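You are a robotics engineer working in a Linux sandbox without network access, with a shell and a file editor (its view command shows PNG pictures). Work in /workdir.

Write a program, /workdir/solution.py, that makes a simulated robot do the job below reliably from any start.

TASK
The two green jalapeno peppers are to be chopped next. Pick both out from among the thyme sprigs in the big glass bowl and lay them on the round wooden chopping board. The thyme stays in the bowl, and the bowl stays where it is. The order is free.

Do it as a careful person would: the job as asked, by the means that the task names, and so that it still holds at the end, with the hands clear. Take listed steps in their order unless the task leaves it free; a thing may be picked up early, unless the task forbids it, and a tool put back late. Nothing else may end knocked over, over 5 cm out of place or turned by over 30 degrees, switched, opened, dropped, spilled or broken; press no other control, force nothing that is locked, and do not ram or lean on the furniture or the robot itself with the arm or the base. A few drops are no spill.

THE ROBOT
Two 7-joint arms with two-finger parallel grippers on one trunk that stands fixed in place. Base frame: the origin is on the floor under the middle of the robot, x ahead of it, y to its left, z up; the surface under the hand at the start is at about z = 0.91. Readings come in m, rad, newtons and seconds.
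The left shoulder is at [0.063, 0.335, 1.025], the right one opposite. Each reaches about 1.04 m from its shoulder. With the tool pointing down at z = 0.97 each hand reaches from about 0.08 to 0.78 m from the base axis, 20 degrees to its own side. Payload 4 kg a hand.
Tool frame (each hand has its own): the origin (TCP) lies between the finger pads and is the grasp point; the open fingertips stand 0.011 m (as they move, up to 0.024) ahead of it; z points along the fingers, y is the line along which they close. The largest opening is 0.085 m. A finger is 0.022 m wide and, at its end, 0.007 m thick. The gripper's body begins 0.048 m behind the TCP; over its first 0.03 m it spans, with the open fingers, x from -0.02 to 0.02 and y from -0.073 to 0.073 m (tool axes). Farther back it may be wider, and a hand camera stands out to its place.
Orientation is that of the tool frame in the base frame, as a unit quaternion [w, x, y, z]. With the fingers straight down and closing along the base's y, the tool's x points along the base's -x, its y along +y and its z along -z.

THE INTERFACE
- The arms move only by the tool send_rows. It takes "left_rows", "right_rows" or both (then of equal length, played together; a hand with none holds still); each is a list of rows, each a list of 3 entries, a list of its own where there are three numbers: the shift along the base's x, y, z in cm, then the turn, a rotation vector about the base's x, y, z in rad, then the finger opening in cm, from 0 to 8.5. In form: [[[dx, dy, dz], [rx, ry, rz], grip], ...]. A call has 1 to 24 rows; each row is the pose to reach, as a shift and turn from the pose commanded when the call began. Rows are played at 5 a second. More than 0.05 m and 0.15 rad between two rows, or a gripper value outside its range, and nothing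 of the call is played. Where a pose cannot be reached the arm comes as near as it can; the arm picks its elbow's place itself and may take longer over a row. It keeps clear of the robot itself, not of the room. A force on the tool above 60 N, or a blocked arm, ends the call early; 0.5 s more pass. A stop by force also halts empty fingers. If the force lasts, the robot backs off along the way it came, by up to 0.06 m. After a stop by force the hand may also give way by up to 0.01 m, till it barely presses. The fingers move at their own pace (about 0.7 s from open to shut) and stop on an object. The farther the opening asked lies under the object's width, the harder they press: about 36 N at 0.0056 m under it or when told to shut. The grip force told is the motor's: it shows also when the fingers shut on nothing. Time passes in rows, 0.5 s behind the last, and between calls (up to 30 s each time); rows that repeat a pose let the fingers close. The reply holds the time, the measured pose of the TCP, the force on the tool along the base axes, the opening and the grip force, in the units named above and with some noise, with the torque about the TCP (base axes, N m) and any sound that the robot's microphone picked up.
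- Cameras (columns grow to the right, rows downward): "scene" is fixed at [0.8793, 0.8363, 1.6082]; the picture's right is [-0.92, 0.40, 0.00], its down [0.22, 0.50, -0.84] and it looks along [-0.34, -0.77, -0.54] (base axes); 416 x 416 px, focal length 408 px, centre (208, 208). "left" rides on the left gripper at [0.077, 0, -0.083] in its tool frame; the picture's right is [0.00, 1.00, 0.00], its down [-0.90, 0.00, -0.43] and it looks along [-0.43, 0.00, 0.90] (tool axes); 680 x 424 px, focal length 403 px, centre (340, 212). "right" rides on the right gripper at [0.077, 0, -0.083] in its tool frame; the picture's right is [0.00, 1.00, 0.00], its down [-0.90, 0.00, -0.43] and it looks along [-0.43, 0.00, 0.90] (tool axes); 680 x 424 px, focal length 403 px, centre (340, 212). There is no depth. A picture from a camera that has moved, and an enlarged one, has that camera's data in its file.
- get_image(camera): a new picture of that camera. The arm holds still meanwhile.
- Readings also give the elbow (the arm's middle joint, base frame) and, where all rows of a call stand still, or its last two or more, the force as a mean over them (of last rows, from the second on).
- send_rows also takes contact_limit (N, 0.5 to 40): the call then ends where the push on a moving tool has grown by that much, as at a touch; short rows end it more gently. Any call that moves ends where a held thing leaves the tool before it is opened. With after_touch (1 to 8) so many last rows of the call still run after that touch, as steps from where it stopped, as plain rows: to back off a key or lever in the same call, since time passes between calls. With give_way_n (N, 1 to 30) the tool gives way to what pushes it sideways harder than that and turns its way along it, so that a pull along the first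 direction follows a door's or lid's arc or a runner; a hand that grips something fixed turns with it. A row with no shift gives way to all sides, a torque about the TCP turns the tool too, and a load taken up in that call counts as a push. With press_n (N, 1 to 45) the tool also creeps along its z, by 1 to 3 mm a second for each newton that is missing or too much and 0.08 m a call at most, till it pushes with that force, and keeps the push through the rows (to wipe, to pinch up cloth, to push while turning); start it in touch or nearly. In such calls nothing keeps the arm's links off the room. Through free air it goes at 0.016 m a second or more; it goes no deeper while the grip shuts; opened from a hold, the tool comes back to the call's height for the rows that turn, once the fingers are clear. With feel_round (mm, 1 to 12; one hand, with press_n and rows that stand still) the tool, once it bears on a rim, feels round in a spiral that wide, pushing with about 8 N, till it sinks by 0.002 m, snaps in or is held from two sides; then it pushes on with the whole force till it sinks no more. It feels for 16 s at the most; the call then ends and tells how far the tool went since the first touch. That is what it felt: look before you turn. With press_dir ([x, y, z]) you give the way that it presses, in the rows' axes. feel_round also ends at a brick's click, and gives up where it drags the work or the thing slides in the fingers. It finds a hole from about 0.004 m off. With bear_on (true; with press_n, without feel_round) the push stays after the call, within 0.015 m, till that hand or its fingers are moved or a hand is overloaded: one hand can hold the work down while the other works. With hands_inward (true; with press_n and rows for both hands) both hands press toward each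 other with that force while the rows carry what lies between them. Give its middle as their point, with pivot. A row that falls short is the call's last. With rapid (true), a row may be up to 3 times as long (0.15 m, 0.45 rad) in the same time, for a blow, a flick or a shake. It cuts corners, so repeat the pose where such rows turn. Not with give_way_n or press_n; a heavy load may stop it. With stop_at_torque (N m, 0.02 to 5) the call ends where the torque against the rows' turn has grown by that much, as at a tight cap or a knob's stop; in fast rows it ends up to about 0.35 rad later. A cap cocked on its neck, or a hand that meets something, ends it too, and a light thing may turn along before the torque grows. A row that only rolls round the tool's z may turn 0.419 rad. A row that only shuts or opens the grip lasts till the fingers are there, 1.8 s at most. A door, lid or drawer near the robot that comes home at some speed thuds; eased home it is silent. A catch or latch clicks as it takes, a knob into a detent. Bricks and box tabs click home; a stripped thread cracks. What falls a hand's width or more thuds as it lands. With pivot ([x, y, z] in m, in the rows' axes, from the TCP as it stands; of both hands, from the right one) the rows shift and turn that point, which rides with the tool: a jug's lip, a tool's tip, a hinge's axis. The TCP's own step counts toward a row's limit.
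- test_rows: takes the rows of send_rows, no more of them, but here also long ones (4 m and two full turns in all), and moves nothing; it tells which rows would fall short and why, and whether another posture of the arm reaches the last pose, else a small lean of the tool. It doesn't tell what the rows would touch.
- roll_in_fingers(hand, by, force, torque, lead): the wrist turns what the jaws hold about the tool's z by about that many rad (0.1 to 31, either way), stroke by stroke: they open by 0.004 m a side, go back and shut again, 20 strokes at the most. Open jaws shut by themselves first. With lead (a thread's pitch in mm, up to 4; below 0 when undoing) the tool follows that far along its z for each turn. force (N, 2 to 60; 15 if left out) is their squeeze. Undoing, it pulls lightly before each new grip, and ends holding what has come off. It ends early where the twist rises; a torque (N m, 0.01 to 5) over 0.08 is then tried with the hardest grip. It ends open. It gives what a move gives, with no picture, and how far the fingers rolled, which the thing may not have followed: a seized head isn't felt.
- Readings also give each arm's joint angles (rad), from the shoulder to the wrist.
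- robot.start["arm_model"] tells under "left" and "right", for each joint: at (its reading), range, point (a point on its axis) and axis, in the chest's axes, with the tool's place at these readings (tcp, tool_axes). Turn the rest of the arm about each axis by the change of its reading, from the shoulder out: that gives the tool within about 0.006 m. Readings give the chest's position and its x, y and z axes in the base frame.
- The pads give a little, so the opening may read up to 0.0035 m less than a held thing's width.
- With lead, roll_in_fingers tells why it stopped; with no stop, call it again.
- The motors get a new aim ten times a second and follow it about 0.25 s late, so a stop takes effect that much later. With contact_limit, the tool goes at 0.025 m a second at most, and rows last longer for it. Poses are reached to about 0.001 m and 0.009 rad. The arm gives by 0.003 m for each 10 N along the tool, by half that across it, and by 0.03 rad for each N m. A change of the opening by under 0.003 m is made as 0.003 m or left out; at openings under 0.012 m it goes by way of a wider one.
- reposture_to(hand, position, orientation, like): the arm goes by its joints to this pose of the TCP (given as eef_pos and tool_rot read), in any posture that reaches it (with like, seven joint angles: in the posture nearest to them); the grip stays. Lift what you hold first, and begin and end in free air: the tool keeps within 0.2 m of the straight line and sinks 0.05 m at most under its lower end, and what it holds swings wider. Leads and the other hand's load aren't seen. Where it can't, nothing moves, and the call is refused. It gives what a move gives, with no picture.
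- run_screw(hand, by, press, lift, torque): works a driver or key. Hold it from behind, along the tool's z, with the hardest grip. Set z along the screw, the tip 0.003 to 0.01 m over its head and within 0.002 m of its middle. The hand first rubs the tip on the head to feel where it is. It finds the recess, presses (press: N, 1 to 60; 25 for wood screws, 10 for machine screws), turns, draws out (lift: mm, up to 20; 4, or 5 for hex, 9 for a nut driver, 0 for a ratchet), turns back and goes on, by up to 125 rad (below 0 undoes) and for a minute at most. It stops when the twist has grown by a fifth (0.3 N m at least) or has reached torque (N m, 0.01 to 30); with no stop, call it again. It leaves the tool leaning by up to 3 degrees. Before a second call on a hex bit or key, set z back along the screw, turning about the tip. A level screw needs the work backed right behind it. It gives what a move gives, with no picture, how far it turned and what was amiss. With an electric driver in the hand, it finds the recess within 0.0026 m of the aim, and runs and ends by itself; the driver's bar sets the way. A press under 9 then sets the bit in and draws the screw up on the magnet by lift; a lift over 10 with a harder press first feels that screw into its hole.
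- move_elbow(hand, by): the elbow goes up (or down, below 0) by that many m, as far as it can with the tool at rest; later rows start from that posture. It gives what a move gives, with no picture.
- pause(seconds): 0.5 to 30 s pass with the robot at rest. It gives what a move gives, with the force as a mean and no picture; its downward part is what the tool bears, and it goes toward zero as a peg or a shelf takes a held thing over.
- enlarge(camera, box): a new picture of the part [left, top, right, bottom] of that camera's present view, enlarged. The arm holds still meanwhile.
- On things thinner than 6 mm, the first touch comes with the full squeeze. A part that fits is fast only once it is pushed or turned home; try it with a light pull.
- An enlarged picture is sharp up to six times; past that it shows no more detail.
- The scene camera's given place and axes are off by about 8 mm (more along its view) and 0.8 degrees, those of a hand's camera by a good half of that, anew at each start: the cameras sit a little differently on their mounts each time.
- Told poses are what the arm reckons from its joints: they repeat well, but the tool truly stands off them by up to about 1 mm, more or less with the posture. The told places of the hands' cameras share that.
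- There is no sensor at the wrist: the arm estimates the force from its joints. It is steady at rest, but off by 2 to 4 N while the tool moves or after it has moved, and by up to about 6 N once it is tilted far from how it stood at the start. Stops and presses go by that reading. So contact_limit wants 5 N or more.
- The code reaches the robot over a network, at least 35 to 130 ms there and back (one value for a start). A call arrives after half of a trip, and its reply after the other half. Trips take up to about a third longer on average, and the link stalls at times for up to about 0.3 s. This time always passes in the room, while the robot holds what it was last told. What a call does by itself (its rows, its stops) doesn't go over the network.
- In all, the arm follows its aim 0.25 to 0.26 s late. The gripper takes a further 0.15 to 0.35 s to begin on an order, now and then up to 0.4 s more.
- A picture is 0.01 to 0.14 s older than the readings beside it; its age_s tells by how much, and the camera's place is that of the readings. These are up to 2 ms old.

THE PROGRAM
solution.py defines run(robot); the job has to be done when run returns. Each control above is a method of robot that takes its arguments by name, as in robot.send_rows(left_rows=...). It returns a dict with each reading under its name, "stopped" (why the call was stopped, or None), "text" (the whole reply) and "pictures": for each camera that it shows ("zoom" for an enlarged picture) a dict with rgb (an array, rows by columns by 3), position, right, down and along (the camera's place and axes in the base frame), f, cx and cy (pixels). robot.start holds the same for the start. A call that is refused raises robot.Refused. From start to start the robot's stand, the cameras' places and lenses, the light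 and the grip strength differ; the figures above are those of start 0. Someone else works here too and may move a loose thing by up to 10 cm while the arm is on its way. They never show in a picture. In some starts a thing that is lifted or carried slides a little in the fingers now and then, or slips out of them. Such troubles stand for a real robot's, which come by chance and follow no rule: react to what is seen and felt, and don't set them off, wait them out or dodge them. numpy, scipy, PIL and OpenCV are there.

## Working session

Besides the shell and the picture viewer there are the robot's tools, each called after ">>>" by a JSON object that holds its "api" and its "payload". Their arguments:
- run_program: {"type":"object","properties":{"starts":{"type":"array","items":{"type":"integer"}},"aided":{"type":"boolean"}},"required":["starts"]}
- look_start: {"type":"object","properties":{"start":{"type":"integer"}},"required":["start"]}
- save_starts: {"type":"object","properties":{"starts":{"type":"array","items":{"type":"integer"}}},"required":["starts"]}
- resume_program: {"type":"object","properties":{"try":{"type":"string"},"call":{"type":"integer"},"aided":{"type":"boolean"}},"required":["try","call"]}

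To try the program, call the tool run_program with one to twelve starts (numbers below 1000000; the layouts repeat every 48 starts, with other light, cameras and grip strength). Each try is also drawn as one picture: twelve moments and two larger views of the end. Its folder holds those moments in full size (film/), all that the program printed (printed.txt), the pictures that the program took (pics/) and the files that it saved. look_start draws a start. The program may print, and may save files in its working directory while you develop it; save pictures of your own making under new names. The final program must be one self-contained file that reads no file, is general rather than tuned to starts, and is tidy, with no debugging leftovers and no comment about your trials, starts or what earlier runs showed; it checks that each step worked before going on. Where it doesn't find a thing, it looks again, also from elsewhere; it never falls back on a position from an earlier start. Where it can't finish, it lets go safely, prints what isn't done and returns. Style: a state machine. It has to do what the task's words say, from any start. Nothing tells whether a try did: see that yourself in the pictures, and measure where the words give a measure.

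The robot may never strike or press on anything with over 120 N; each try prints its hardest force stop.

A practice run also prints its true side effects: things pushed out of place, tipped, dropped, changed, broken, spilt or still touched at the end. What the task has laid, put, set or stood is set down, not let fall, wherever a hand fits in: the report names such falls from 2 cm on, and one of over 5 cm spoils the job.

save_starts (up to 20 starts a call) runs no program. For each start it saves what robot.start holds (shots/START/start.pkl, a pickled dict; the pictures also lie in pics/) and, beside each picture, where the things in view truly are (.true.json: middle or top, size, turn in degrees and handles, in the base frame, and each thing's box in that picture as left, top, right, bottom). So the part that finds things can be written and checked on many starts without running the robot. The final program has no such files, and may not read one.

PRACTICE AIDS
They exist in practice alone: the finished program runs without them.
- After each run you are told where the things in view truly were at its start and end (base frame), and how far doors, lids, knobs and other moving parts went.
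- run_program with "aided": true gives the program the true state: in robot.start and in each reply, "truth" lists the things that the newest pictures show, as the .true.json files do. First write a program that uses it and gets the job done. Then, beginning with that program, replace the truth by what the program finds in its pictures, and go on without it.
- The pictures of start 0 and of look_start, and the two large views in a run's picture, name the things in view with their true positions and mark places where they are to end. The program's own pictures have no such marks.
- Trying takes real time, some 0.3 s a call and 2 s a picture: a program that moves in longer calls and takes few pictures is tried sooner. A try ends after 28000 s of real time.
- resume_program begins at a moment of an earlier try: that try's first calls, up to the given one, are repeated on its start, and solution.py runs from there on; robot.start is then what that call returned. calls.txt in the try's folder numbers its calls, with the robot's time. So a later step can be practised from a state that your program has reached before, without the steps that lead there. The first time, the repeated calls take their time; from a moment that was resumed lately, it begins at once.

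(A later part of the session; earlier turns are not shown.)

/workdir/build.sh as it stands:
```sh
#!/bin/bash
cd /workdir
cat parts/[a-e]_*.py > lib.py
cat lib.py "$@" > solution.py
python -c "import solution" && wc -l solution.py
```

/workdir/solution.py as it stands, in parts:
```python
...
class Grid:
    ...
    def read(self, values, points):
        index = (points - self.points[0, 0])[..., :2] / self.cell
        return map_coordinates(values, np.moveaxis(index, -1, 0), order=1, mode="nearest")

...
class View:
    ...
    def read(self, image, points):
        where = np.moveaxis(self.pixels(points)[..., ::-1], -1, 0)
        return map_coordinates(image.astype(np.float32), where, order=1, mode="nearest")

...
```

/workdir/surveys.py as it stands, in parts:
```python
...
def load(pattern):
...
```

>>> {"api": "run_program", "payload": {"starts": [13,17,21,20,26], "aided": true}}

```text
start 13: the program ran to its end; ended at 162 s after 118 calls; force stops 0; side effects: none; picture: runs/020_start13/film.png
truly, at the start (base frame, m): jalapeno pepper middle [0.707, -0.18, 0.931], turned -78.0 degrees; round chopping board middle [0.586, 0.2, 0.925], turned -155.0 degrees; jalapeno pepper middle [0.651, -0.179, 0.93], turned -19.0 degrees; peeled onion middle [0.472, 0.113, 0.966], turned -89.0 degrees; green onion trimming middle [0.41, 0.006, 0.912], turned -55.0 degrees; garlic chip middle [0.556, 0.116, 0.942], turned -72.0 degrees; onion peel middle [0.522, -0.491, 0.965], turned 89.0 degrees; onion peel middle [0.505, -0.468, 0.958], turned -18.0 degrees; onion peel middle [0.491, -0.461, 0.93], turned -90.0 degrees; onion peel middle [0.512, -0.473, 0.938], turned -49.0 degrees; onion peel middle [0.519, -0.498, 0.93], turned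 6.0 degrees; scrap tub middle [0.525, -0.465, 0.952], turned -90.0 degrees; onion peel middle [0.543, -0.487, 0.949], turned 20.0 degrees; onion peel middle [0.52, -0.459, 0.934], turned -17.0 degrees; onion peel middle [0.554, -0.471, 0.933], turned -86.0 degrees; dishwasher program dial middle [0.333, 0.25, 0.777], turned to 0.0 degrees (shut 0.0, open 240.0)
truly, at the end (base frame, m): jalapeno pepper middle [0.672, 0.169, 0.952], turned -104.0 degrees; round chopping board middle [0.586, 0.2, 0.925], turned -155.0 degrees; jalapeno pepper middle [0.664, 0.07, 0.952], turned 55.0 degrees; peeled onion middle [0.472, 0.113, 0.966], turned -89.0 degrees; garlic chip middle [0.556, 0.116, 0.942], turned -72.0 degrees; silicone spatula middle [0.425, 0.5, 0.916], turned 70.0 degrees; salt shaker middle [0.55, 0.585, 0.954], turned -90.0 degrees; green onion trimming middle [0.41, 0.006, 0.912], turned -55.0 degrees; thyme sprig middle [0.704, -0.1, 0.932], turned 4.0 degrees; glass mixing bowl middle [0.689, -0.148, 0.96], turned -90.0 degrees; thyme sprig middle [0.719, -0.115, 0.942], turned 1.0 degrees; hob front left knob middle [0.49, 0.715, 0.93], turned to 0.0 degrees (shut 0.0, open 160.0); thyme sprig middle [0.718, -0.12, 0.93], turned 1.0 degrees; thyme sprig middle [0.726, -0.131, 0.943], turned -4.0 degrees; butter pat middle [0.684, 0.526, 0.923]; corn cob middle [0.87, 0.068, 0.934], turned -113.0 degrees
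truly, parts that move: dishwasher program dial turns from 0 (shut) to 240 (open) degrees: 0 at the start, 0 to 0 on the way, 0 at the end; hob front left knob turns from 0 (shut) to 160 (open) degrees: 0 at the start, 0 to 0 on the way, 0 at the end
Both peppers lie on the chopping board.
<counter> choose(BOWL c0.7 r5) grip(11N) DROP lift[a pepper slipped out of the fingers] search choose(BOWL c0.6 r9) grip(9N) carry lay(-2mm) search choose(TABLE c0.7 r59) grip(12N) carry lay(2mm) verify t=162

start 17: the program ran to its end; ended at 114 s after 81 calls; force stops 0; side effects: none; picture: runs/020_start17/film.png
truly, at the start (base frame, m): jalapeno pepper middle [0.757, -0.13, 0.931], turned -78.0 degrees; round chopping board middle [0.636, 0.25, 0.925], turned -155.0 degrees; jalapeno pepper middle [0.701, -0.129, 0.93], turned -19.0 degrees; peeled onion middle [0.522, 0.163, 0.966], turned -89.0 degrees; green onion trimming middle [0.46, 0.056, 0.912], turned -55.0 degrees; garlic chip middle [0.606, 0.166, 0.942], turned -72.0 degrees; onion peel middle [0.555, -0.418, 0.958], turned -18.0 degrees; onion peel middle [0.54, -0.411, 0.93], turned -90.0 degrees; dishwasher start button middle [0.392, 0.02, 0.771], slid to -0.0 (shut 0.0, open 0.002); dishwasher program dial middle [0.383, 0.3, 0.777], turned to 0.0 degrees (shut 0.0, open 240.0)
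truly, at the end (base frame, m): jalapeno pepper middle [0.715, 0.118, 0.952], turned -115.0 degrees; round chopping board middle [0.636, 0.25, 0.925], turned -155.0 degrees; jalapeno pepper middle [0.714, 0.212, 0.952], turned 60.0 degrees; peeled onion middle [0.522, 0.163, 0.966], turned -89.0 degrees; garlic chip middle [0.606, 0.166, 0.942], turned -72.0 degrees; silicone spatula middle [0.475, 0.55, 0.916], turned 70.0 degrees; green onion trimming middle [0.46, 0.056, 0.912], turned -55.0 degrees; glass mixing bowl middle [0.739, -0.098, 0.96], turned -90.0 degrees; thyme sprig middle [0.754, -0.05, 0.932], turned 4.0 degrees; salt shaker middle [0.6, 0.635, 0.954], turned -90.0 degrees; thyme sprig middle [0.769, -0.065, 0.942], turned 1.0 degrees; dishwasher power button middle [0.392, 0.36, 0.771], slid to -0.0 (shut 0.0, open 0.002); dishwasher program dial middle [0.383, 0.3, 0.777], turned to 0.0 degrees (shut 0.0, open 240.0); thyme sprig middle [0.768, -0.07, 0.93], turned 1.0 degrees; thyme sprig middle [0.776, -0.082, 0.943], turned -4.0 degrees; thyme sprig middle [0.773, -0.102, 0.943], turned -15.0 degrees
truly, parts that move: dishwasher start button slides from 0 (shut) to 2 (open) mm: -0 at the start, -0 to -0 on the way, -0 at the end; dishwasher program dial turns from 0 (shut) to 240 (open) degrees: 0 at the start, 0 to 0 on the way, 0 at the end; dishwasher power button slides from 0 (shut) to 2 (open) mm: -0 at the start, -0 to -0 on the way, -0 at the end
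   ! grip ['stopped:stopped in row 2 (right hand): the held thing left the tool; the commanded pose is now the']
Both peppers lie on the chopping board.
<blind> choose(BOWL c1.3 r5) grip(17N) carry lay(2mm) choose(BOWL c0.4 r9) grip(12N) carry lay(-1mm) verify t=114

start 21: the program ran to its end; ended at 114 s after 79 calls; force stops 0; side effects: none; picture: runs/020_start21/film.png
truly, at the start (base frame, m): jalapeno pepper middle [0.807, -0.18, 0.931], turned -78.0 degrees; round chopping board middle [0.686, 0.2, 0.925], turned -155.0 degrees; jalapeno pepper middle [0.751, -0.179, 0.93], turned -19.0 degrees; peeled onion middle [0.572, 0.113, 0.966], turned -89.0 degrees; green onion trimming middle [0.51, 0.006, 0.912], turned -55.0 degrees; garlic chip middle [0.656, 0.116, 0.942], turned -72.0 degrees
truly, at the end (base frame, m): jalapeno pepper middle [0.775, 0.066, 0.952], turned -115.0 degrees; round chopping board middle [0.686, 0.2, 0.925], turned -155.0 degrees; jalapeno pepper middle [0.772, 0.157, 0.952], turned 61.0 degrees; peeled onion middle [0.572, 0.113, 0.966], turned -89.0 degrees; garlic chip middle [0.656, 0.116, 0.942], turned -72.0 degrees; silicone spatula middle [0.525, 0.5, 0.916], turned 70.0 degrees; green onion trimming middle [0.51, 0.006, 0.912], turned -55.0 degrees; glass mixing bowl middle [0.789, -0.148, 0.96], turned -90.0 degrees; thyme sprig middle [0.804, -0.1, 0.932], turned 4.0 degrees; salt shaker middle [0.65, 0.585, 0.954], turned -90.0 degrees; thyme sprig middle [0.819, -0.115, 0.942], turned 1.0 degrees; thyme sprig middle [0.818, -0.12, 0.93], turned 1.0 degrees; thyme sprig middle [0.826, -0.131, 0.943], turned -5.0 degrees; dishwasher power button middle [0.442, 0.31, 0.771], slid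 to -0.0 (shut 0.0, open 0.002); thyme sprig middle [0.826, -0.153, 0.943], turned -16.0 degrees
truly, parts that move: dishwasher power button slides from 0 (shut) to 2 (open) mm: -0 at the start, -0 to -0 on the way, -0 at the end
   ! grip ['stopped:stopped in row 2 (right hand): the held thing left the tool; the commanded pose is now the']
Both peppers lie on the chopping board.
<blind> choose(BOWL c1.3 r6) grip(14N) carry lay(-0mm) choose(BOWL c0.5 r10) grip(13N) carry lay(0mm) verify t=114

start 20: the program ran to its end; ended at 185 s after 132 calls; force stops 0; side effects: none; picture: runs/020_start20/film.png
truly, at the start (base frame, m): jalapeno pepper middle [0.757, -0.23, 0.931], turned -78.0 degrees; round chopping board middle [0.636, 0.15, 0.925], turned -155.0 degrees; jalapeno pepper middle [0.701, -0.229, 0.93], turned -19.0 degrees; peeled onion middle [0.522, 0.063, 0.966], turned -89.0 degrees; green onion trimming middle [0.46, -0.044, 0.912], turned -55.0 degrees; garlic chip middle [0.606, 0.066, 0.942], turned -72.0 degrees; onion peel middle [0.555, -0.518, 0.958], turned -18.0 degrees; onion peel middle [0.541, -0.511, 0.93], turned -90.0 degrees; green onion trimming middle [0.563, -0.496, 0.916], turned -10.0 degrees; onion peel middle [0.57, -0.509, 0.934], turned -17.0 degrees; dishwasher program dial middle [0.383, 0.2, 0.777], turned to 0.0 degrees (shut 0.0, open 240.0); scrap tub middle [0.575, -0.515, 0.952], turned -90.0 degrees; onion peel middle [0.562, -0.523, 0.938], turned -49.0 degrees; glass mixing bowl middle [0.739, -0.198, 0.96], turned -90.0 degrees; onion peel middle [0.572, -0.541, 0.965], turned 89.0 degrees; onion peel middle [0.593, -0.537, 0.949], turned 20.0 degrees
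truly, at the end (base frame, m): jalapeno pepper middle [0.715, 0.022, 0.952], turned -129.0 degrees; round chopping board middle [0.636, 0.15, 0.925], turned -155.0 degrees; jalapeno pepper middle [0.716, 0.104, 0.952], turned 71.0 degrees; peeled onion middle [0.522, 0.063, 0.966], turned -89.0 degrees; garlic chip middle [0.606, 0.066, 0.942], turned -72.0 degrees; silicone spatula middle [0.475, 0.45, 0.916], turned 70.0 degrees; salt shaker middle [0.6, 0.535, 0.954], turned -90.0 degrees; green onion trimming middle [0.46, -0.044, 0.912], turned -55.0 degrees; thyme sprig middle [0.754, -0.15, 0.932], turned 4.0 degrees; glass mixing bowl middle [0.739, -0.198, 0.96], turned -90.0 degrees; thyme sprig middle [0.769, -0.165, 0.942], turned 1.0 degrees; thyme sprig middle [0.768, -0.17, 0.93], turned 1.0 degrees; thyme sprig middle [0.776, -0.18, 0.943], turned -7.0 degrees
truly, parts that move: dishwasher program dial turns from 0 (shut) to 240 (open) degrees: 0 at the start, 0 to 0 on the way, 0 at the end; dishwasher start button slides from 0 (shut) to 2 (open) mm: -0 at the start, -0 to -0 on the way, -0 at the end
Both peppers lie on the chopping board.
<back> choose(BOWL c0.5 r6) grip(12N) lift[thyme came up with the pepper] put_back choose(BOWL c0.5 r7) grip(12N) carry lay(-1mm) choose(BOWL c0.1 r9) grip(10N) lift[thyme came up with the pepper] put_back choose(BOWL c0.1 r13) grip(8N) carry lay(0mm) verify t=185

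start 26: the program ran to its end; ended at 169 s after 131 calls; force stops 0; side effects: none; picture: runs/020_start26/film.png
truly, at the start (base frame, m): jalapeno pepper middle [0.807, -0.18, 0.931], turned -78.0 degrees; round chopping board middle [0.686, 0.2, 0.925], turned -155.0 degrees; jalapeno pepper middle [0.751, -0.179, 0.93], turned -19.0 degrees; peeled onion middle [0.572, 0.113, 0.966], turned -89.0 degrees; green onion trimming middle [0.51, 0.006, 0.912], turned -55.0 degrees; garlic chip middle [0.656, 0.116, 0.942], turned -72.0 degrees; onion peel middle [0.605, -0.468, 0.958], turned -18.0 degrees; onion peel middle [0.622, -0.491, 0.965], turned 88.0 degrees; dishwasher program dial middle [0.433, 0.25, 0.777], turned to 0.0 degrees (shut 0.0, open 240.0); onion peel middle [0.59, -0.461, 0.93], turned -90.0 degrees; onion peel middle [0.612, -0.473, 0.938], turned -49.0 degrees; dishwasher start button middle [0.442, -0.03, 0.771], slid to -0.0 (shut 0.0, open 0.002); onion peel middle [0.619, -0.498, 0.93], turned 6.0 degrees; scrap tub middle [0.625, -0.465, 0.952], turned -90.0 degrees; onion peel middle [0.62, -0.459, 0.934], turned -17.0 degrees; onion peel middle [0.643, -0.487, 0.949], turned 20.0 degrees
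truly, at the end (base frame, m): jalapeno pepper middle [0.777, 0.076, 0.953], turned -117.0 degrees; round chopping board middle [0.686, 0.2, 0.925], turned -155.0 degrees; jalapeno pepper middle [0.772, 0.173, 0.952], turned 59.0 degrees; peeled onion middle [0.572, 0.113, 0.966], turned -89.0 degrees; garlic chip middle [0.656, 0.116, 0.942], turned -72.0 degrees; silicone spatula middle [0.525, 0.5, 0.916], turned 70.0 degrees; green onion trimming middle [0.51, 0.006, 0.912], turned -55.0 degrees; glass mixing bowl middle [0.789, -0.148, 0.96], turned -90.0 degrees; thyme sprig middle [0.804, -0.1, 0.932], turned 5.0 degrees; salt shaker middle [0.65, 0.585, 0.954], turned -90.0 degrees; thyme sprig middle [0.819, -0.115, 0.942], turned 1.0 degrees; thyme sprig middle [0.818, -0.12, 0.93], turned 1.0 degrees; thyme sprig middle [0.826, -0.131, 0.943], turned -5.0 degrees; dishwasher power button middle [0.442, 0.31, 0.771], slid to -0.0 (shut 0.0, open 0.002); thyme sprig middle [0.826, -0.151, 0.943], turned -15.0 degrees
truly, parts that move: dishwasher program dial turns from 0 (shut) to 240 (open) degrees: 0 at the start, 0 to 0 on the way, 0 at the end; dishwasher start button slides from 0 (shut) to 2 (open) mm: -0 at the start, -0 to -0 on the way, -0 at the end; dishwasher power button slides from 0 (shut) to 2 (open) mm: -0 at the start, -0 to -0 on the way, -0 at the end
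   ! grip ['stopped:stopped in row 2 (right hand): the held thing left the tool; the commanded pose is now the']
Both peppers lie on the chopping board.
<back> choose(BOWL c1.1 r7) grip(13N) lift[thyme came up with the pepper] put_back choose(BOWL c1.2 r6) grip(11N) carry lay(1mm) choose(BOWL c0.5 r8) grip(11N) lift[thyme came up with the pepper] put_back choose(BOWL c0.5 r11) grip(13N) carry lay(-1mm) verify t=169
```

```bash
cd /workdir && python - <<'E'
import pickle,glob
for d in ['020_start17','020_start21','020_start26','018_start10','018_start0','018_start8','019_start16','018_start6']:
    L=pickle.load(open('/workdir/runs/%s/log.pkl'%d,'rb'));o='';prev=''
    for t,r in L:
        if t in('grip','lift','carry','lay') and 'right_finger_force' in r and r['right_gripper_width']<.032:
            o+=(' |'+t[:2] if t!=prev else '')+' %.1f/%.0f%s'%(r['right_gripper_width']*1000,r['right_finger_force'],'!' if r['stopped'] and 'left the' in r['stopped'] else '');prev=t
    print(d,o)
E
```

```text
020_start17  |gr 29.1/0 26.4/0 24.8/4 24.0/16 24.0/17 |li 24.0/17 24.0/17 |ca 24.0/18 |la 24.0/17 24.0/17 24.0/17 24.0/17 |gr 30.1/0 27.2/18 28.0/1! 26.9/13 26.9/12 |li 26.9/13 26.4/11 |ca 26.4/11 |la 26.4/11 26.4/12
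020_start21  |gr 30.1/0 26.7/0 24.5/12 23.6/13 23.6/14 |li 23.6/14 23.6/13 |ca 23.6/14 |la 23.6/14 23.6/13 |gr 29.5/0 27.9/3 26.7/14 26.7/13 |li 26.7/13 26.7/13 |ca 26.7/13 |la 26.7/13 26.7/13
020_start26  |gr 30.0/0 26.7/0 24.8/2 24.5/13 24.5/13 |li 24.5/12 24.5/13 |gr 29.5/0 26.5/0 24.8/4 24.0/12 24.0/11 |li 24.0/12 24.0/12 |ca 24.0/12 |la 24.0/12 24.0/12 |gr 29.5/0 28.0/2 27.2/11 27.2/11 |li 27.2/10 27.2/11 |gr 30.0/0 27.5/11 31.2/2! 27.2/13 27.2/13 |li 27.2/10 27.2/10 |ca 26.7/9 |la 26.7/10 26.7/9
018_start10  |gr 29.5/0 26.4/0 25.2/4 24.0/19 24.0/19 |li 24.0/19 24.0/19 |ca 24.0/20 |la 24.0/19 24.0/18 |gr 30.0/1 26.0/33 27.6/2! 26.8/14 26.8/14 |li 26.8/14 26.8/14 23.6/0 |gr 29.5/0 27.6/2 26.4/14 26.4/14 |li 26.4/14 26.4/13 |ca 26.4/14 |la 26.4/14 26.4/13
018_start0  |gr 30.0/0 27.2/0 24.8/5 24.0/17 24.0/16 |li 24.0/17 20.0/0 |gr 30.0/0 27.6/2 26.4/11 26.4/12 |li 26.4/12 26.4/12 |ca 26.4/12 |la 26.4/11 26.4/12 |gr 30.0/0 26.4/28 27.6/1! 26.8/12 26.8/12 |li 26.4/12 26.4/12 |ca 26.4/12 |la 26.4/12 26.0/11
018_start8  |gr 29.7/0 26.4/0 24.3/15 28.5/2! 24.0/15 24.0/14 |li 24.0/15 24.0/14 24.0/14 20.1/0 17.1/0 |gr 29.1/0 27.9/6 27.9/5 27.3/16 27.3/17 |li 27.3/16 27.3/16 |ca 26.7/15 |la 26.7/16 26.7/16 |gr 29.7/0 26.4/0 24.9/0! 23.7/11 23.7/12 |li 23.7/11 23.7/11 |ca 23.7/11 |la 23.7/12 23.7/12
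019_start16  |gr 30.4/0 26.4/0 25.2/5 24.4/14 24.4/14 |li 24.4/15 24.4/14 |ca 24.4/14 20.4/0 17.5/0 |gr 30.0/0 27.6/10 27.6/12 27.6/13 |li 27.6/13 27.6/13 |ca 27.6/13 |la 27.6/12 27.6/12
018_start6  |gr 29.6/0 26.9/0 24.5/2 24.0/12 24.0/11 |li 24.0/11 24.0/11 |ca 24.0/11 20.4/0 |gr 29.2/0 26.4/0 24.8/3 24.0/11 24.0/10 |li 24.0/10 24.0/10 |ca 24.0/10 |la 24.0/10 24.0/10 |gr 29.9/0 27.5/15 28.4/3! 27.2/12 27.2/11 |li 27.2/11 27.2/11 |ca 26.9/11 |la 26.9/10 26.9/11
```

```bash
cd /workdir && ./build.sh && python - <<'E'
import ast,re
s=open('/workdir/solution.py').read();t=ast.parse(s)
names=set()
for n in ast.walk(t):
    if isinstance(n,(ast.FunctionDef,ast.ClassDef)): names.add(n.name)
    if isinstance(n,ast.Name) and isinstance(n.ctx,ast.Store): names.add(n.id)
    if isinstance(n,ast.Attribute) and isinstance(n.ctx,ast.Store): names.add(n.attr)
    if isinstance(n,ast.alias): names.add(n.asname or n.name)
print('used once:',[n for n in names if len(re.findall(r'\b%s\b'%n,s))==1])
for f in ast.walk(t):
    if isinstance(f,ast.FunctionDef):
        used={n.id for n in ast.walk(f) if isinstance(n,ast.Name) and isinstance(n.ctx,ast.Load)}
        un=[a.arg for a in f.args.args if a.arg not in used]+[n.id for n in ast.walk(f) if isinstance(n,ast.Name) and isinstance(n.ctx,ast.Store) and n.id not in used and n.id!='_']
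        if un: print(f.name,un)
print('longest line',max(map(len,s.splitlines())),[w for w in ('truth','open(','pickle','imwrite','debug') if w in s])
E
grep -n "print(" solution.py
```

```text
1059 solution.py
used once: ['choose', 'locate', 'recover', 'survey', 'lift', 'prepare', 'verify', 'carry', 'approach', 'give_up', 'search']
longest line 119 []
1030:            print("Both peppers lie on the chopping board.")
1042:                print(f"While letting go, the arm was held up: {error}")
1054:        print(f"Not done: {count} of {PEPPER_COUNT} peppers were last seen on the board; {self.trouble}.")
```

>>> {"api": "run_program", "payload": {"starts": [106,107,108,109,110,111,112,113,114,115,116,117]}}

```text
start 106: the program ran to its end; ended at 106 s after 73 calls; force stops 0; side effects: none; picture: runs/021_start106/film.png
truly, at the start (base frame, m): jalapeno pepper middle [0.757, -0.23, 0.931], turned -78.0 degrees; round chopping board middle [0.636, 0.15, 0.925], turned -155.0 degrees; jalapeno pepper middle [0.701, -0.229, 0.93], turned -19.0 degrees; peeled onion middle [0.522, 0.063, 0.966], turned -89.0 degrees; green onion trimming middle [0.46, -0.044, 0.912], turned -55.0 degrees; garlic chip middle [0.606, 0.066, 0.942], turned -72.0 degrees; dishwasher program dial middle [0.383, 0.2, 0.777], turned to 0.0 degrees (shut 0.0, open 240.0); dishwasher start button middle [0.392, -0.08, 0.771], slid to -0.0 (shut 0.0, open 0.002); dishwasher power button middle [0.392, 0.26, 0.771], slid to -0.0 (shut 0.0, open 0.002)
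truly, at the end (base frame, m): jalapeno pepper middle [0.715, 0.023, 0.952], turned -127.0 degrees; round chopping board middle [0.636, 0.15, 0.925], turned -155.0 degrees; jalapeno pepper middle [0.713, 0.112, 0.952], turned 60.0 degrees; peeled onion middle [0.522, 0.063, 0.966], turned -89.0 degrees; garlic chip middle [0.606, 0.066, 0.942], turned -72.0 degrees; silicone spatula middle [0.475, 0.45, 0.916], turned 70.0 degrees; salt shaker middle [0.6, 0.535, 0.954], turned -90.0 degrees; green onion trimming middle [0.46, -0.044, 0.912], turned -55.0 degrees; thyme sprig middle [0.754, -0.15, 0.932], turned 4.0 degrees; glass mixing bowl middle [0.739, -0.198, 0.96], turned -90.0 degrees; thyme sprig middle [0.769, -0.165, 0.942], turned 1.0 degrees; thyme sprig middle [0.768, -0.17, 0.93], turned 1.0 degrees; thyme sprig middle [0.776, -0.181, 0.943], turned -4.0 degrees
truly, parts that move: dishwasher program dial turns from 0 (shut) to 240 (open) degrees: 0 at the start, 0 to 0 on the way, 0 at the end; dishwasher start button slides from 0 (shut) to 2 (open) mm: -0 at the start, -0 to -0 on the way, -0 at the end; dishwasher power button slides from 0 (shut) to 2 (open) mm: -0 at the start, -0 to -0 on the way, -0 at the end
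Both peppers lie on the chopping board.

start 107: the program ran to its end; ended at 109 s after 73 calls; force stops 0; side effects: none; picture: runs/021_start107/film.png
truly, at the start (base frame, m): jalapeno pepper middle [0.807, -0.18, 0.931], turned -78.0 degrees; round chopping board middle [0.686, 0.2, 0.925], turned -155.0 degrees; jalapeno pepper middle [0.751, -0.179, 0.93], turned -19.0 degrees; peeled onion middle [0.572, 0.113, 0.966], turned -89.0 degrees; green onion trimming middle [0.51, 0.006, 0.912], turned -55.0 degrees; garlic chip middle [0.656, 0.116, 0.942], turned -72.0 degrees
truly, at the end (base frame, m): jalapeno pepper middle [0.775, 0.079, 0.952], turned -113.0 degrees; round chopping board middle [0.686, 0.2, 0.925], turned -155.0 degrees; jalapeno pepper middle [0.763, 0.164, 0.952], turned 61.0 degrees; peeled onion middle [0.572, 0.113, 0.966], turned -89.0 degrees; garlic chip middle [0.656, 0.116, 0.942], turned -72.0 degrees; silicone spatula middle [0.525, 0.5, 0.916], turned 70.0 degrees; green onion trimming middle [0.51, 0.006, 0.912], turned -55.0 degrees; glass mixing bowl middle [0.789, -0.148, 0.96], turned -90.0 degrees; salt shaker middle [0.65, 0.585, 0.954], turned -90.0 degrees; thyme sprig middle [0.804, -0.1, 0.932], turned 4.0 degrees; thyme sprig middle [0.819, -0.115, 0.942], turned 1.0 degrees; thyme sprig middle [0.818, -0.12, 0.93], turned 1.0 degrees; dishwasher power button middle [0.442, 0.31, 0.771], slid to -0.0 (shut 0.0, open 0.002); thyme sprig middle [0.826, -0.131, 0.943], turned -4.0 degrees
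truly, parts that move: dishwasher power button slides from 0 (shut) to 2 (open) mm: -0 at the start, -0 to -0 on the way, -0 at the end
Both peppers lie on the chopping board.

start 108: the program ran to its end; ended at 106 s after 73 calls; force stops 0; side effects: none; picture: runs/021_start108/film.png
truly, at the start (base frame, m): jalapeno pepper middle [0.757, -0.13, 0.931], turned -78.0 degrees; round chopping board middle [0.636, 0.25, 0.925], turned -155.0 degrees; jalapeno pepper middle [0.701, -0.129, 0.93], turned -19.0 degrees; peeled onion middle [0.522, 0.163, 0.966], turned -89.0 degrees; garlic chip middle [0.606, 0.166, 0.942], turned -72.0 degrees; green onion trimming middle [0.46, 0.056, 0.912], turned -55.0 degrees; dishwasher program dial middle [0.383, 0.3, 0.777], turned to 0.0 degrees (shut 0.0, open 240.0); onion peel middle [0.555, -0.418, 0.958], turned -18.0 degrees; onion peel middle [0.54, -0.411, 0.93], turned -90.0 degrees; scrap tub middle [0.575, -0.415, 0.952], turned -90.0 degrees; onion peel middle [0.57, -0.409, 0.934], turned -17.0 degrees; onion peel middle [0.562, -0.423, 0.938], turned -49.0 degrees; onion peel middle [0.572, -0.441, 0.965], turned 88.0 degrees; dishwasher start button middle [0.392, 0.02, 0.771], slid to -0.0 (shut 0.0, open 0.002); onion peel middle [0.569, -0.448, 0.93], turned 6.0 degrees; silicone spatula middle [0.475, 0.55, 0.916], turned 70.0 degrees
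truly, at the end (base frame, m): jalapeno pepper middle [0.723, 0.125, 0.953], turned -127.0 degrees; round chopping board middle [0.636, 0.25, 0.925], turned -155.0 degrees; jalapeno pepper middle [0.711, 0.212, 0.952], turned 61.0 degrees; peeled onion middle [0.522, 0.163, 0.966], turned -89.0 degrees; garlic chip middle [0.606, 0.166, 0.942], turned -72.0 degrees; silicone spatula middle [0.475, 0.55, 0.916], turned 70.0 degrees; green onion trimming middle [0.46, 0.056, 0.912], turned -55.0 degrees; glass mixing bowl middle [0.739, -0.098, 0.96], turned -90.0 degrees; salt shaker middle [0.6, 0.635, 0.954], turned -90.0 degrees; thyme sprig middle [0.754, -0.05, 0.932], turned 4.0 degrees; thyme sprig middle [0.769, -0.065, 0.942], turned 1.0 degrees; dishwasher program dial middle [0.383, 0.3, 0.777], turned to 0.0 degrees (shut 0.0, open 240.0); thyme sprig middle [0.768, -0.07, 0.93], turned 1.0 degrees; thyme sprig middle [0.776, -0.081, 0.943], turned -4.0 degrees; thyme sprig middle [0.775, -0.103, 0.943], turned -16.0 degrees; thyme sprig middle [0.777, -0.089, 0.932], turned -4.0 degrees
truly, parts that move: dishwasher program dial turns from 0 (shut) to 240 (open) degrees: 0 at the start, 0 to 0 on the way, 0 at the end; dishwasher start button slides from 0 (shut) to 2 (open) mm: -0 at the start, -0 to -0 on the way, -0 at the end
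Both peppers lie on the chopping board.

start 109: the program ran to its end; ended at 106 s after 74 calls; force stops 0; side effects: none; picture: runs/021_start109/film.png
truly, at the start (base frame, m): jalapeno pepper middle [0.707, -0.18, 0.931], turned -78.0 degrees; round chopping board middle [0.586, 0.2, 0.925], turned -155.0 degrees; jalapeno pepper middle [0.651, -0.179, 0.93], turned -19.0 degrees; peeled onion middle [0.472, 0.113, 0.966], turned -89.0 degrees; green onion trimming middle [0.41, 0.006, 0.912], turned -55.0 degrees; garlic chip middle [0.556, 0.116, 0.942], turned -72.0 degrees; dishwasher program dial middle [0.333, 0.25, 0.777], turned to 0.0 degrees (shut 0.0, open 240.0); onion peel middle [0.505, -0.468, 0.958], turned -18.0 degrees; onion peel middle [0.491, -0.461, 0.93], turned -90.0 degrees; glass mixing bowl middle [0.689, -0.148, 0.96], turned -90.0 degrees; green onion trimming middle [0.513, -0.446, 0.916], turned -10.0 degrees; scrap tub middle [0.525, -0.465, 0.952], turned -90.0 degrees; onion peel middle [0.52, -0.459, 0.934], turned -17.0 degrees; onion peel middle [0.512, -0.473, 0.938], turned -49.0 degrees; onion peel middle [0.522, -0.491, 0.965], turned 89.0 degrees
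truly, at the end (base frame, m): jalapeno pepper middle [0.671, 0.079, 0.952], turned -126.0 degrees; round chopping board middle [0.586, 0.2, 0.925], turned -155.0 degrees; jalapeno pepper middle [0.665, 0.16, 0.952], turned 61.0 degrees; peeled onion middle [0.472, 0.113, 0.966], turned -89.0 degrees; garlic chip middle [0.556, 0.116, 0.942], turned -72.0 degrees; silicone spatula middle [0.425, 0.5, 0.916], turned 70.0 degrees; salt shaker middle [0.55, 0.585, 0.954], turned -90.0 degrees; green onion trimming middle [0.41, 0.006, 0.912], turned -55.0 degrees; thyme sprig middle [0.704, -0.1, 0.932], turned 4.0 degrees; glass mixing bowl middle [0.689, -0.148, 0.96], turned -90.0 degrees; thyme sprig middle [0.719, -0.115, 0.942], turned 1.0 degrees; thyme sprig middle [0.718, -0.12, 0.93], turned 1.0 degrees; thyme sprig middle [0.726, -0.131, 0.943], turned -5.0 degrees; butter pat middle [0.684, 0.526, 0.923]; corn cob middle [0.87, 0.068, 0.934], turned -113.0 degrees; thyme sprig middle [0.724, -0.152, 0.943], turned -15.0 degrees
truly, parts that move: dishwasher program dial turns from 0 (shut) to 240 (open) degrees: 0 at the start, 0 to 0 on the way, 0 at the end
Both peppers lie on the chopping board.

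start 110: the program ran to its end; ended at 113 s after 74 calls; force stops 0; side effects: none; picture: runs/021_start110/film.png
truly, at the start (base frame, m): jalapeno pepper middle [0.757, -0.18, 0.931], turned -78.0 degrees; round chopping board middle [0.636, 0.2, 0.925], turned -155.0 degrees; jalapeno pepper middle [0.701, -0.179, 0.93], turned -19.0 degrees; peeled onion middle [0.522, 0.113, 0.966], turned -89.0 degrees; green onion trimming middle [0.46, 0.006, 0.912], turned -55.0 degrees; garlic chip middle [0.606, 0.116, 0.942], turned -72.0 degrees; dishwasher start button middle [0.392, -0.03, 0.771], slid to -0.0 (shut 0.0, open 0.002); dishwasher program dial middle [0.383, 0.25, 0.777], turned to 0.0 degrees (shut 0.0, open 240.0); onion peel middle [0.555, -0.468, 0.958], turned -18.0 degrees; onion peel middle [0.54, -0.461, 0.93], turned -90.0 degrees; green onion trimming middle [0.563, -0.446, 0.916], turned -10.0 degrees; onion peel middle [0.57, -0.459, 0.934], turned -17.0 degrees; scrap tub middle [0.575, -0.465, 0.952], turned -90.0 degrees; dishwasher power button middle [0.392, 0.31, 0.771], slid to -0.0 (shut 0.0, open 0.002)
truly, at the end (base frame, m): jalapeno pepper middle [0.713, 0.069, 0.952], turned -115.0 degrees; round chopping board middle [0.636, 0.2, 0.925], turned -155.0 degrees; jalapeno pepper middle [0.714, 0.161, 0.952], turned 61.0 degrees; peeled onion middle [0.522, 0.113, 0.966], turned -89.0 degrees; garlic chip middle [0.606, 0.116, 0.942], turned -72.0 degrees; silicone spatula middle [0.475, 0.5, 0.916], turned 70.0 degrees; green onion trimming middle [0.46, 0.006, 0.912], turned -55.0 degrees; salt shaker middle [0.6, 0.585, 0.954], turned -90.0 degrees; glass mixing bowl middle [0.739, -0.148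, 0.96], turned -90.0 degrees; thyme sprig middle [0.754, -0.1, 0.932], turned 4.0 degrees; thyme sprig middle [0.769, -0.115, 0.942], turned 1.0 degrees; dishwasher power button middle [0.392, 0.31, 0.771], slid to -0.0 (shut 0.0, open 0.002); thyme sprig middle [0.768, -0.12, 0.93], turned 1.0 degrees; thyme sprig middle [0.776, -0.131, 0.943], turned -4.0 degrees; dishwasher program dial middle [0.383, 0.25, 0.777], turned to 0.0 degrees (shut 0.0, open 240.0)
truly, parts that move: dishwasher start button slides from 0 (shut) to 2 (open) mm: -0 at the start, -0 to -0 on the way, -0 at the end; dishwasher program dial turns from 0 (shut) to 240 (open) degrees: 0 at the start, 0 to 0 on the way, 0 at the end; dishwasher power button slides from 0 (shut) to 2 (open) mm: -0 at the start, -0 to -0 on the way, -0 at the end
Both peppers lie on the chopping board.

start 111: the program ran to its end; ended at 114 s after 73 calls; force stops 0; side effects: none; picture: runs/021_start111/film.png
truly, at the start (base frame, m): jalapeno pepper middle [0.757, -0.23, 0.931], turned -78.0 degrees; round chopping board middle [0.636, 0.15, 0.925], turned -155.0 degrees; jalapeno pepper middle [0.701, -0.229, 0.93], turned -19.0 degrees; peeled onion middle [0.522, 0.063, 0.966], turned -89.0 degrees; green onion trimming middle [0.46, -0.044, 0.912], turned -55.0 degrees; garlic chip middle [0.606, 0.066, 0.942], turned -72.0 degrees; onion peel middle [0.555, -0.518, 0.958], turned -18.0 degrees; onion peel middle [0.541, -0.511, 0.93], turned -90.0 degrees; green onion trimming middle [0.563, -0.496, 0.916], turned -10.0 degrees; onion peel middle [0.57, -0.509, 0.934], turned -17.0 degrees; scrap tub middle [0.575, -0.515, 0.952], turned -90.0 degrees; onion peel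 middle [0.562, -0.523, 0.938], turned -49.0 degrees; onion peel middle [0.572, -0.541, 0.965], turned 89.0 degrees; dishwasher program dial middle [0.383, 0.2, 0.777], turned to 0.0 degrees (shut 0.0, open 240.0); onion peel middle [0.593, -0.537, 0.949], turned 20.0 degrees; onion peel middle [0.604, -0.521, 0.933], turned -86.0 degrees
truly, at the end (base frame, m): jalapeno pepper middle [0.721, 0.024, 0.952], turned -116.0 degrees; round chopping board middle [0.636, 0.15, 0.925], turned -155.0 degrees; jalapeno pepper middle [0.713, 0.109, 0.952], turned 62.0 degrees; peeled onion middle [0.522, 0.063, 0.966], turned -89.0 degrees; garlic chip middle [0.606, 0.066, 0.942], turned -72.0 degrees; silicone spatula middle [0.475, 0.45, 0.916], turned 70.0 degrees; salt shaker middle [0.6, 0.535, 0.954], turned -90.0 degrees; green onion trimming middle [0.46, -0.044, 0.912], turned -55.0 degrees; thyme sprig middle [0.754, -0.15, 0.932], turned 4.0 degrees; glass mixing bowl middle [0.739, -0.198, 0.96], turned -90.0 degrees; thyme sprig middle [0.769, -0.165, 0.942], turned 1.0 degrees; thyme sprig middle [0.768, -0.17, 0.93], turned 1.0 degrees; thyme sprig middle [0.776, -0.181, 0.943], turned -4.0 degrees
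truly, parts that move: dishwasher program dial turns from 0 (shut) to 240 (open) degrees: 0 at the start, 0 to 0 on the way, 0 at the end; dishwasher start button slides from 0 (shut) to 2 (open) mm: -0 at the start, -0 to -0 on the way, -0 at the end
Both peppers lie on the chopping board.

start 112: the program ran to its end; ended at 109 s after 72 calls; force stops 0; side effects: none; picture: runs/021_start112/film.png
truly, at the start (base frame, m): jalapeno pepper middle [0.807, -0.18, 0.931], turned -78.0 degrees; round chopping board middle [0.686, 0.2, 0.925], turned -155.0 degrees; jalapeno pepper middle [0.751, -0.179, 0.93], turned -19.0 degrees; peeled onion middle [0.572, 0.113, 0.966], turned -89.0 degrees; green onion trimming middle [0.51, 0.006, 0.912], turned -55.0 degrees; garlic chip middle [0.656, 0.116, 0.942], turned -72.0 degrees; onion peel middle [0.605, -0.468, 0.958], turned -18.0 degrees; onion peel middle [0.59, -0.461, 0.93], turned -90.0 degrees; green onion trimming middle [0.613, -0.446, 0.916], turned -10.0 degrees; onion peel middle [0.62, -0.459, 0.934], turned -17.0 degrees; scrap tub middle [0.625, -0.465, 0.952], turned -90.0 degrees; onion peel middle [0.612, -0.473, 0.938], turned -49.0 degrees; onion peel middle [0.622, -0.491, 0.965], turned 88.0 degrees; dishwasher start button middle [0.442, -0.03, 0.771], slid to -0.0 (shut 0.0, open 0.002); dishwasher program dial middle [0.433, 0.25, 0.777], turned to 0.0 degrees (shut 0.0, open 240.0); onion peel middle [0.643, -0.487, 0.949], turned 20.0 degrees
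truly, at the end (base frame, m): jalapeno pepper middle [0.765, 0.073, 0.952], turned -112.0 degrees; round chopping board middle [0.686, 0.2, 0.925], turned -155.0 degrees; jalapeno pepper middle [0.765, 0.163, 0.952], turned 62.0 degrees; peeled onion middle [0.572, 0.113, 0.966], turned -89.0 degrees; garlic chip middle [0.656, 0.116, 0.942], turned -72.0 degrees; silicone spatula middle [0.525, 0.5, 0.916], turned 70.0 degrees; green onion trimming middle [0.51, 0.006, 0.912], turned -55.0 degrees; glass mixing bowl middle [0.789, -0.148, 0.96], turned -90.0 degrees; thyme sprig middle [0.804, -0.1, 0.932], turned 5.0 degrees; salt shaker middle [0.65, 0.585, 0.954], turned -90.0 degrees; thyme sprig middle [0.819, -0.115, 0.942], turned 1.0 degrees; thyme sprig middle [0.818, -0.12, 0.93], turned 1.0 degrees; dishwasher power button middle [0.442, 0.31, 0.771], slid to -0.0 (shut 0.0, open 0.002); thyme sprig middle [0.826, -0.131, 0.943], turned -5.0 degrees
truly, parts that move: dishwasher start button slides from 0 (shut) to 2 (open) mm: -0 at the start, -0 to -0 on the way, -0 at the end; dishwasher program dial turns from 0 (shut) to 240 (open) degrees: 0 at the start, 0 to 0 on the way, 0 at the end; dishwasher power button slides from 0 (shut) to 2 (open) mm: -0 at the start, -0 to -0 on the way, -0 at the end
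Both peppers lie on the chopping board.

start 113: the program ran to its end; ended at 103 s after 75 calls; force stops 0; side effects: none; picture: runs/021_start113/film.png
truly, at the start (base frame, m): jalapeno pepper middle [0.757, -0.13, 0.931], turned -78.0 degrees; round chopping board middle [0.636, 0.25, 0.925], turned -155.0 degrees; jalapeno pepper middle [0.701, -0.129, 0.93], turned -19.0 degrees; peeled onion middle [0.522, 0.163, 0.966], turned -89.0 degrees; green onion trimming middle [0.46, 0.056, 0.912], turned -55.0 degrees; garlic chip middle [0.606, 0.166, 0.942], turned -72.0 degrees; onion peel middle [0.555, -0.418, 0.958], turned -18.0 degrees; onion peel middle [0.541, -0.411, 0.93], turned -90.0 degrees; scrap tub middle [0.575, -0.415, 0.952], turned -90.0 degrees; onion peel middle [0.57, -0.409, 0.934], turned -17.0 degrees; onion peel middle [0.572, -0.441, 0.965], turned 89.0 degrees; onion peel middle [0.562, -0.423, 0.938], turned -49.0 degrees; green onion trimming middle [0.563, -0.396, 0.916], turned -10.0 degrees; onion peel middle [0.593, -0.437, 0.949], turned 20.0 degrees; onion peel middle [0.604, -0.421, 0.933], turned -86.0 degrees; onion peel middle [0.569, -0.448, 0.93], turned 6.0 degrees
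truly, at the end (base frame, m): jalapeno pepper middle [0.722, 0.128, 0.953], turned -117.0 degrees; round chopping board middle [0.636, 0.25, 0.925], turned -155.0 degrees; jalapeno pepper middle [0.714, 0.211, 0.952], turned 61.0 degrees; peeled onion middle [0.522, 0.163, 0.966], turned -89.0 degrees; garlic chip middle [0.606, 0.166, 0.942], turned -72.0 degrees; silicone spatula middle [0.475, 0.55, 0.916], turned 70.0 degrees; green onion trimming middle [0.46, 0.056, 0.912], turned -55.0 degrees; glass mixing bowl middle [0.739, -0.098, 0.96], turned -90.0 degrees; thyme sprig middle [0.754, -0.05, 0.932], turned 4.0 degrees; salt shaker middle [0.6, 0.635, 0.954], turned -90.0 degrees; thyme sprig middle [0.769, -0.065, 0.942], turned 1.0 degrees; dishwasher program dial middle [0.383, 0.3, 0.777], turned to 0.0 degrees (shut 0.0, open 240.0); thyme sprig middle [0.768, -0.07, 0.93], turned 1.0 degrees; thyme sprig middle [0.776, -0.081, 0.943], turned -5.0 degrees; thyme sprig middle [0.775, -0.102, 0.943], turned -16.0 degrees; thyme sprig middle [0.777, -0.089, 0.932], turned -4.0 degrees
truly, parts that move: dishwasher program dial turns from 0 (shut) to 240 (open) degrees: 0 at the start, 0 to 0 on the way, 0 at the end
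Both peppers lie on the chopping board.

start 114: the program ran to its end; ended at 112 s after 73 calls; force stops 0; side effects: none; picture: runs/021_start114/film.png
truly, at the start (base frame, m): jalapeno pepper middle [0.707, -0.18, 0.931], turned -78.0 degrees; round chopping board middle [0.586, 0.2, 0.925], turned -155.0 degrees; jalapeno pepper middle [0.651, -0.179, 0.93], turned -19.0 degrees; peeled onion middle [0.472, 0.113, 0.966], turned -89.0 degrees; green onion trimming middle [0.41, 0.006, 0.912], turned -55.0 degrees; garlic chip middle [0.556, 0.116, 0.942], turned -72.0 degrees; onion peel middle [0.522, -0.491, 0.965], turned 88.0 degrees; onion peel middle [0.505, -0.468, 0.958], turned -18.0 degrees; onion peel middle [0.49, -0.461, 0.93], turned -90.0 degrees; onion peel middle [0.512, -0.473, 0.938], turned -49.0 degrees; onion peel middle [0.519, -0.498, 0.93], turned 6.0 degrees; scrap tub middle [0.525, -0.465, 0.952], turned -90.0 degrees; onion peel middle [0.543, -0.487, 0.949], turned 20.0 degrees; onion peel middle [0.52, -0.459, 0.934], turned -17.0 degrees; onion peel middle [0.554, -0.471, 0.933], turned -86.0 degrees; dishwasher program dial middle [0.333, 0.25, 0.777], turned to 0.0 degrees (shut 0.0, open 240.0)
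truly, at the end (base frame, m): jalapeno pepper middle [0.67, 0.081, 0.953], turned -126.0 degrees; round chopping board middle [0.586, 0.2, 0.925], turned -155.0 degrees; jalapeno pepper middle [0.662, 0.161, 0.952], turned 61.0 degrees; peeled onion middle [0.472, 0.113, 0.966], turned -89.0 degrees; garlic chip middle [0.556, 0.116, 0.942], turned -72.0 degrees; silicone spatula middle [0.425, 0.5, 0.916], turned 70.0 degrees; salt shaker middle [0.55, 0.585, 0.954], turned -90.0 degrees; green onion trimming middle [0.41, 0.006, 0.912], turned -55.0 degrees; thyme sprig middle [0.704, -0.1, 0.932], turned 4.0 degrees; glass mixing bowl middle [0.689, -0.148, 0.96], turned -90.0 degrees; thyme sprig middle [0.719, -0.115, 0.942], turned 1.0 degrees; thyme sprig middle [0.718, -0.12, 0.93], turned 1.0 degrees; thyme sprig middle [0.726, -0.131, 0.943], turned -3.0 degrees; butter pat middle [0.684, 0.526, 0.923]; corn cob middle [0.87, 0.068, 0.934], turned -113.0 degrees; thyme sprig middle [0.722, -0.152, 0.943], turned -15.0 degrees
truly, parts that move: dishwasher program dial turns from 0 (shut) to 240 (open) degrees: 0 at the start, 0 to 0 on the way, 0 at the end
Both peppers lie on the chopping board.

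start 115: the program ran to its end; ended at 107 s after 73 calls; force stops 0; side effects: none; picture: runs/021_start115/film.png
truly, at the start (base frame, m): jalapeno pepper middle [0.757, -0.18, 0.931], turned -78.0 degrees; round chopping board middle [0.636, 0.2, 0.925], turned -155.0 degrees; jalapeno pepper middle [0.701, -0.179, 0.93], turned -19.0 degrees; peeled onion middle [0.522, 0.113, 0.966], turned -89.0 degrees; green onion trimming middle [0.46, 0.006, 0.912], turned -55.0 degrees; garlic chip middle [0.606, 0.116, 0.942], turned -72.0 degrees; dishwasher start button middle [0.392, -0.03, 0.771], slid to -0.0 (shut 0.0, open 0.002); dishwasher program dial middle [0.383, 0.25, 0.777], turned to 0.0 degrees (shut 0.0, open 240.0); onion peel middle [0.555, -0.468, 0.958], turned -18.0 degrees
truly, at the end (base frame, m): jalapeno pepper middle [0.711, 0.07, 0.952], turned -117.0 degrees; round chopping board middle [0.636, 0.2, 0.925], turned -155.0 degrees; jalapeno pepper middle [0.709, 0.161, 0.952], turned 61.0 degrees; peeled onion middle [0.522, 0.113, 0.966], turned -89.0 degrees; garlic chip middle [0.606, 0.116, 0.942], turned -72.0 degrees; silicone spatula middle [0.475, 0.5, 0.916], turned 70.0 degrees; green onion trimming middle [0.46, 0.006, 0.912], turned -55.0 degrees; salt shaker middle [0.6, 0.585, 0.954], turned -90.0 degrees; glass mixing bowl middle [0.739, -0.148, 0.96], turned -90.0 degrees; thyme sprig middle [0.754, -0.1, 0.932], turned 4.0 degrees; thyme sprig middle [0.769, -0.115, 0.942], turned 1.0 degrees; dishwasher power button middle [0.392, 0.31, 0.771], slid to -0.0 (shut 0.0, open 0.002); thyme sprig middle [0.768, -0.12, 0.93], turned 1.0 degrees; thyme sprig middle [0.776, -0.132, 0.943], turned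 -4.0 degrees; dishwasher program dial middle [0.383, 0.25, 0.777], turned to 0.0 degrees (shut 0.0, open 240.0)
truly, parts that move: dishwasher start button slides from 0 (shut) to 2 (open) mm: -0 at the start, -0 to -0 on the way, -0 at the end; dishwasher program dial turns from 0 (shut) to 240 (open) degrees: 0 at the start, 0 to 0 on the way, 0 at the end; dishwasher power button slides from 0 (shut) to 2 (open) mm: -0 at the start, -0 to -0 on the way, -0 at the end
Both peppers lie on the chopping board.

start 116: the program ran to its end; ended at 110 s after 74 calls; force stops 0; side effects: none; picture: runs/021_start116/film.png
truly, at the start (base frame, m): jalapeno pepper middle [0.757, -0.23, 0.931], turned -78.0 degrees; round chopping board middle [0.636, 0.15, 0.925], turned -155.0 degrees; jalapeno pepper middle [0.701, -0.229, 0.93], turned -19.0 degrees; peeled onion middle [0.522, 0.063, 0.966], turned -89.0 degrees; green onion trimming middle [0.46, -0.044, 0.912], turned -55.0 degrees; garlic chip middle [0.606, 0.066, 0.942], turned -72.0 degrees; dishwasher program dial middle [0.383, 0.2, 0.777], turned to 0.0 degrees (shut 0.0, open 240.0); dishwasher power button middle [0.392, 0.26, 0.771], slid to -0.0 (shut 0.0, open 0.002); silicone spatula middle [0.475, 0.45, 0.916], turned 70.0 degrees; dishwasher start button middle [0.392, -0.08, 0.771], slid to -0.0 (shut 0.0, open 0.002)
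truly, at the end (base frame, m): jalapeno pepper middle [0.727, 0.028, 0.952], turned -115.0 degrees; round chopping board middle [0.636, 0.15, 0.925], turned -155.0 degrees; jalapeno pepper middle [0.724, 0.12, 0.952], turned 60.0 degrees; peeled onion middle [0.522, 0.063, 0.966], turned -89.0 degrees; garlic chip middle [0.606, 0.066, 0.942], turned -72.0 degrees; silicone spatula middle [0.475, 0.45, 0.916], turned 70.0 degrees; salt shaker middle [0.6, 0.535, 0.954], turned -90.0 degrees; green onion trimming middle [0.46, -0.044, 0.912], turned -55.0 degrees; hob front left knob middle [0.54, 0.665, 0.93], turned to 0.0 degrees (shut 0.0, open 160.0); thyme sprig middle [0.754, -0.15, 0.932], turned 4.0 degrees; glass mixing bowl middle [0.739, -0.198, 0.96], turned -90.0 degrees; thyme sprig middle [0.769, -0.165, 0.942], turned 1.0 degrees; thyme sprig middle [0.768, -0.17, 0.93], turned 1.0 degrees; thyme sprig middle [0.776, -0.181, 0.943], turned -5.0 degrees; thyme sprig middle [0.774, -0.202, 0.943], turned -16.0 degrees; corn cob middle [0.92, 0.018, 0.934], turned -113.0 degrees
truly, parts that move: dishwasher program dial turns from 0 (shut) to 240 (open) degrees: 0 at the start, 0 to 0 on the way, 0 at the end; dishwasher power button slides from 0 (shut) to 2 (open) mm: -0 at the start, -0 to -0 on the way, -0 at the end; dishwasher start button slides from 0 (shut) to 2 (open) mm: -0 at the start, -0 to -0 on the way, -0 at the end; hob front left knob turns from 0 (shut) to 160 (open) degrees: 0 at the start, 0 to 0 on the way, 0 at the end
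Both peppers lie on the chopping board.

start 117: the program ran to its end; ended at 105 s after 73 calls; force stops 0; side effects: none; picture: runs/021_start117/film.png
truly, at the start (base frame, m): jalapeno pepper middle [0.807, -0.18, 0.931], turned -78.0 degrees; round chopping board middle [0.686, 0.2, 0.925], turned -155.0 degrees; jalapeno pepper middle [0.751, -0.179, 0.93], turned -19.0 degrees; peeled onion middle [0.572, 0.113, 0.966], turned -89.0 degrees; green onion trimming middle [0.51, 0.006, 0.912], turned -55.0 degrees; garlic chip middle [0.656, 0.116, 0.942], turned -72.0 degrees; dishwasher program dial middle [0.433, 0.25, 0.777], turned to 0.0 degrees (shut 0.0, open 240.0)
truly, at the end (base frame, m): jalapeno pepper middle [0.781, 0.088, 0.952], turned -126.0 degrees; round chopping board middle [0.686, 0.2, 0.925], turned -155.0 degrees; jalapeno pepper middle [0.763, 0.163, 0.952], turned 62.0 degrees; peeled onion middle [0.572, 0.113, 0.966], turned -89.0 degrees; garlic chip middle [0.656, 0.116, 0.942], turned -72.0 degrees; silicone spatula middle [0.525, 0.5, 0.916], turned 70.0 degrees; green onion trimming middle [0.51, 0.006, 0.912], turned -55.0 degrees; glass mixing bowl middle [0.789, -0.148, 0.96], turned -90.0 degrees; thyme sprig middle [0.804, -0.1, 0.932], turned 4.0 degrees; salt shaker middle [0.65, 0.585, 0.954], turned -90.0 degrees; thyme sprig middle [0.819, -0.115, 0.942], turned 1.0 degrees; thyme sprig middle [0.818, -0.12, 0.93], turned 1.0 degrees; thyme sprig middle [0.826, -0.132, 0.943], turned -4.0 degrees; dishwasher power button middle [0.442, 0.31, 0.771], slid to -0.0 (shut 0.0, open 0.002); thyme sprig middle [0.824, -0.152, 0.943], turned -15.0 degrees
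truly, parts that move: dishwasher program dial turns from 0 (shut) to 240 (open) degrees: 0 at the start, 0 to 0 on the way, 0 at the end; dishwasher power button slides from 0 (shut) to 2 (open) mm: -0 at the start, -0 to -0 on the way, -0 at the end
Both peppers lie on the chopping board.
```

```bash
cd /workdir && cp solution.py safe_v2.py && cmp solution.py runs/021_start117/solution.py && echo same
```

```text
same
```

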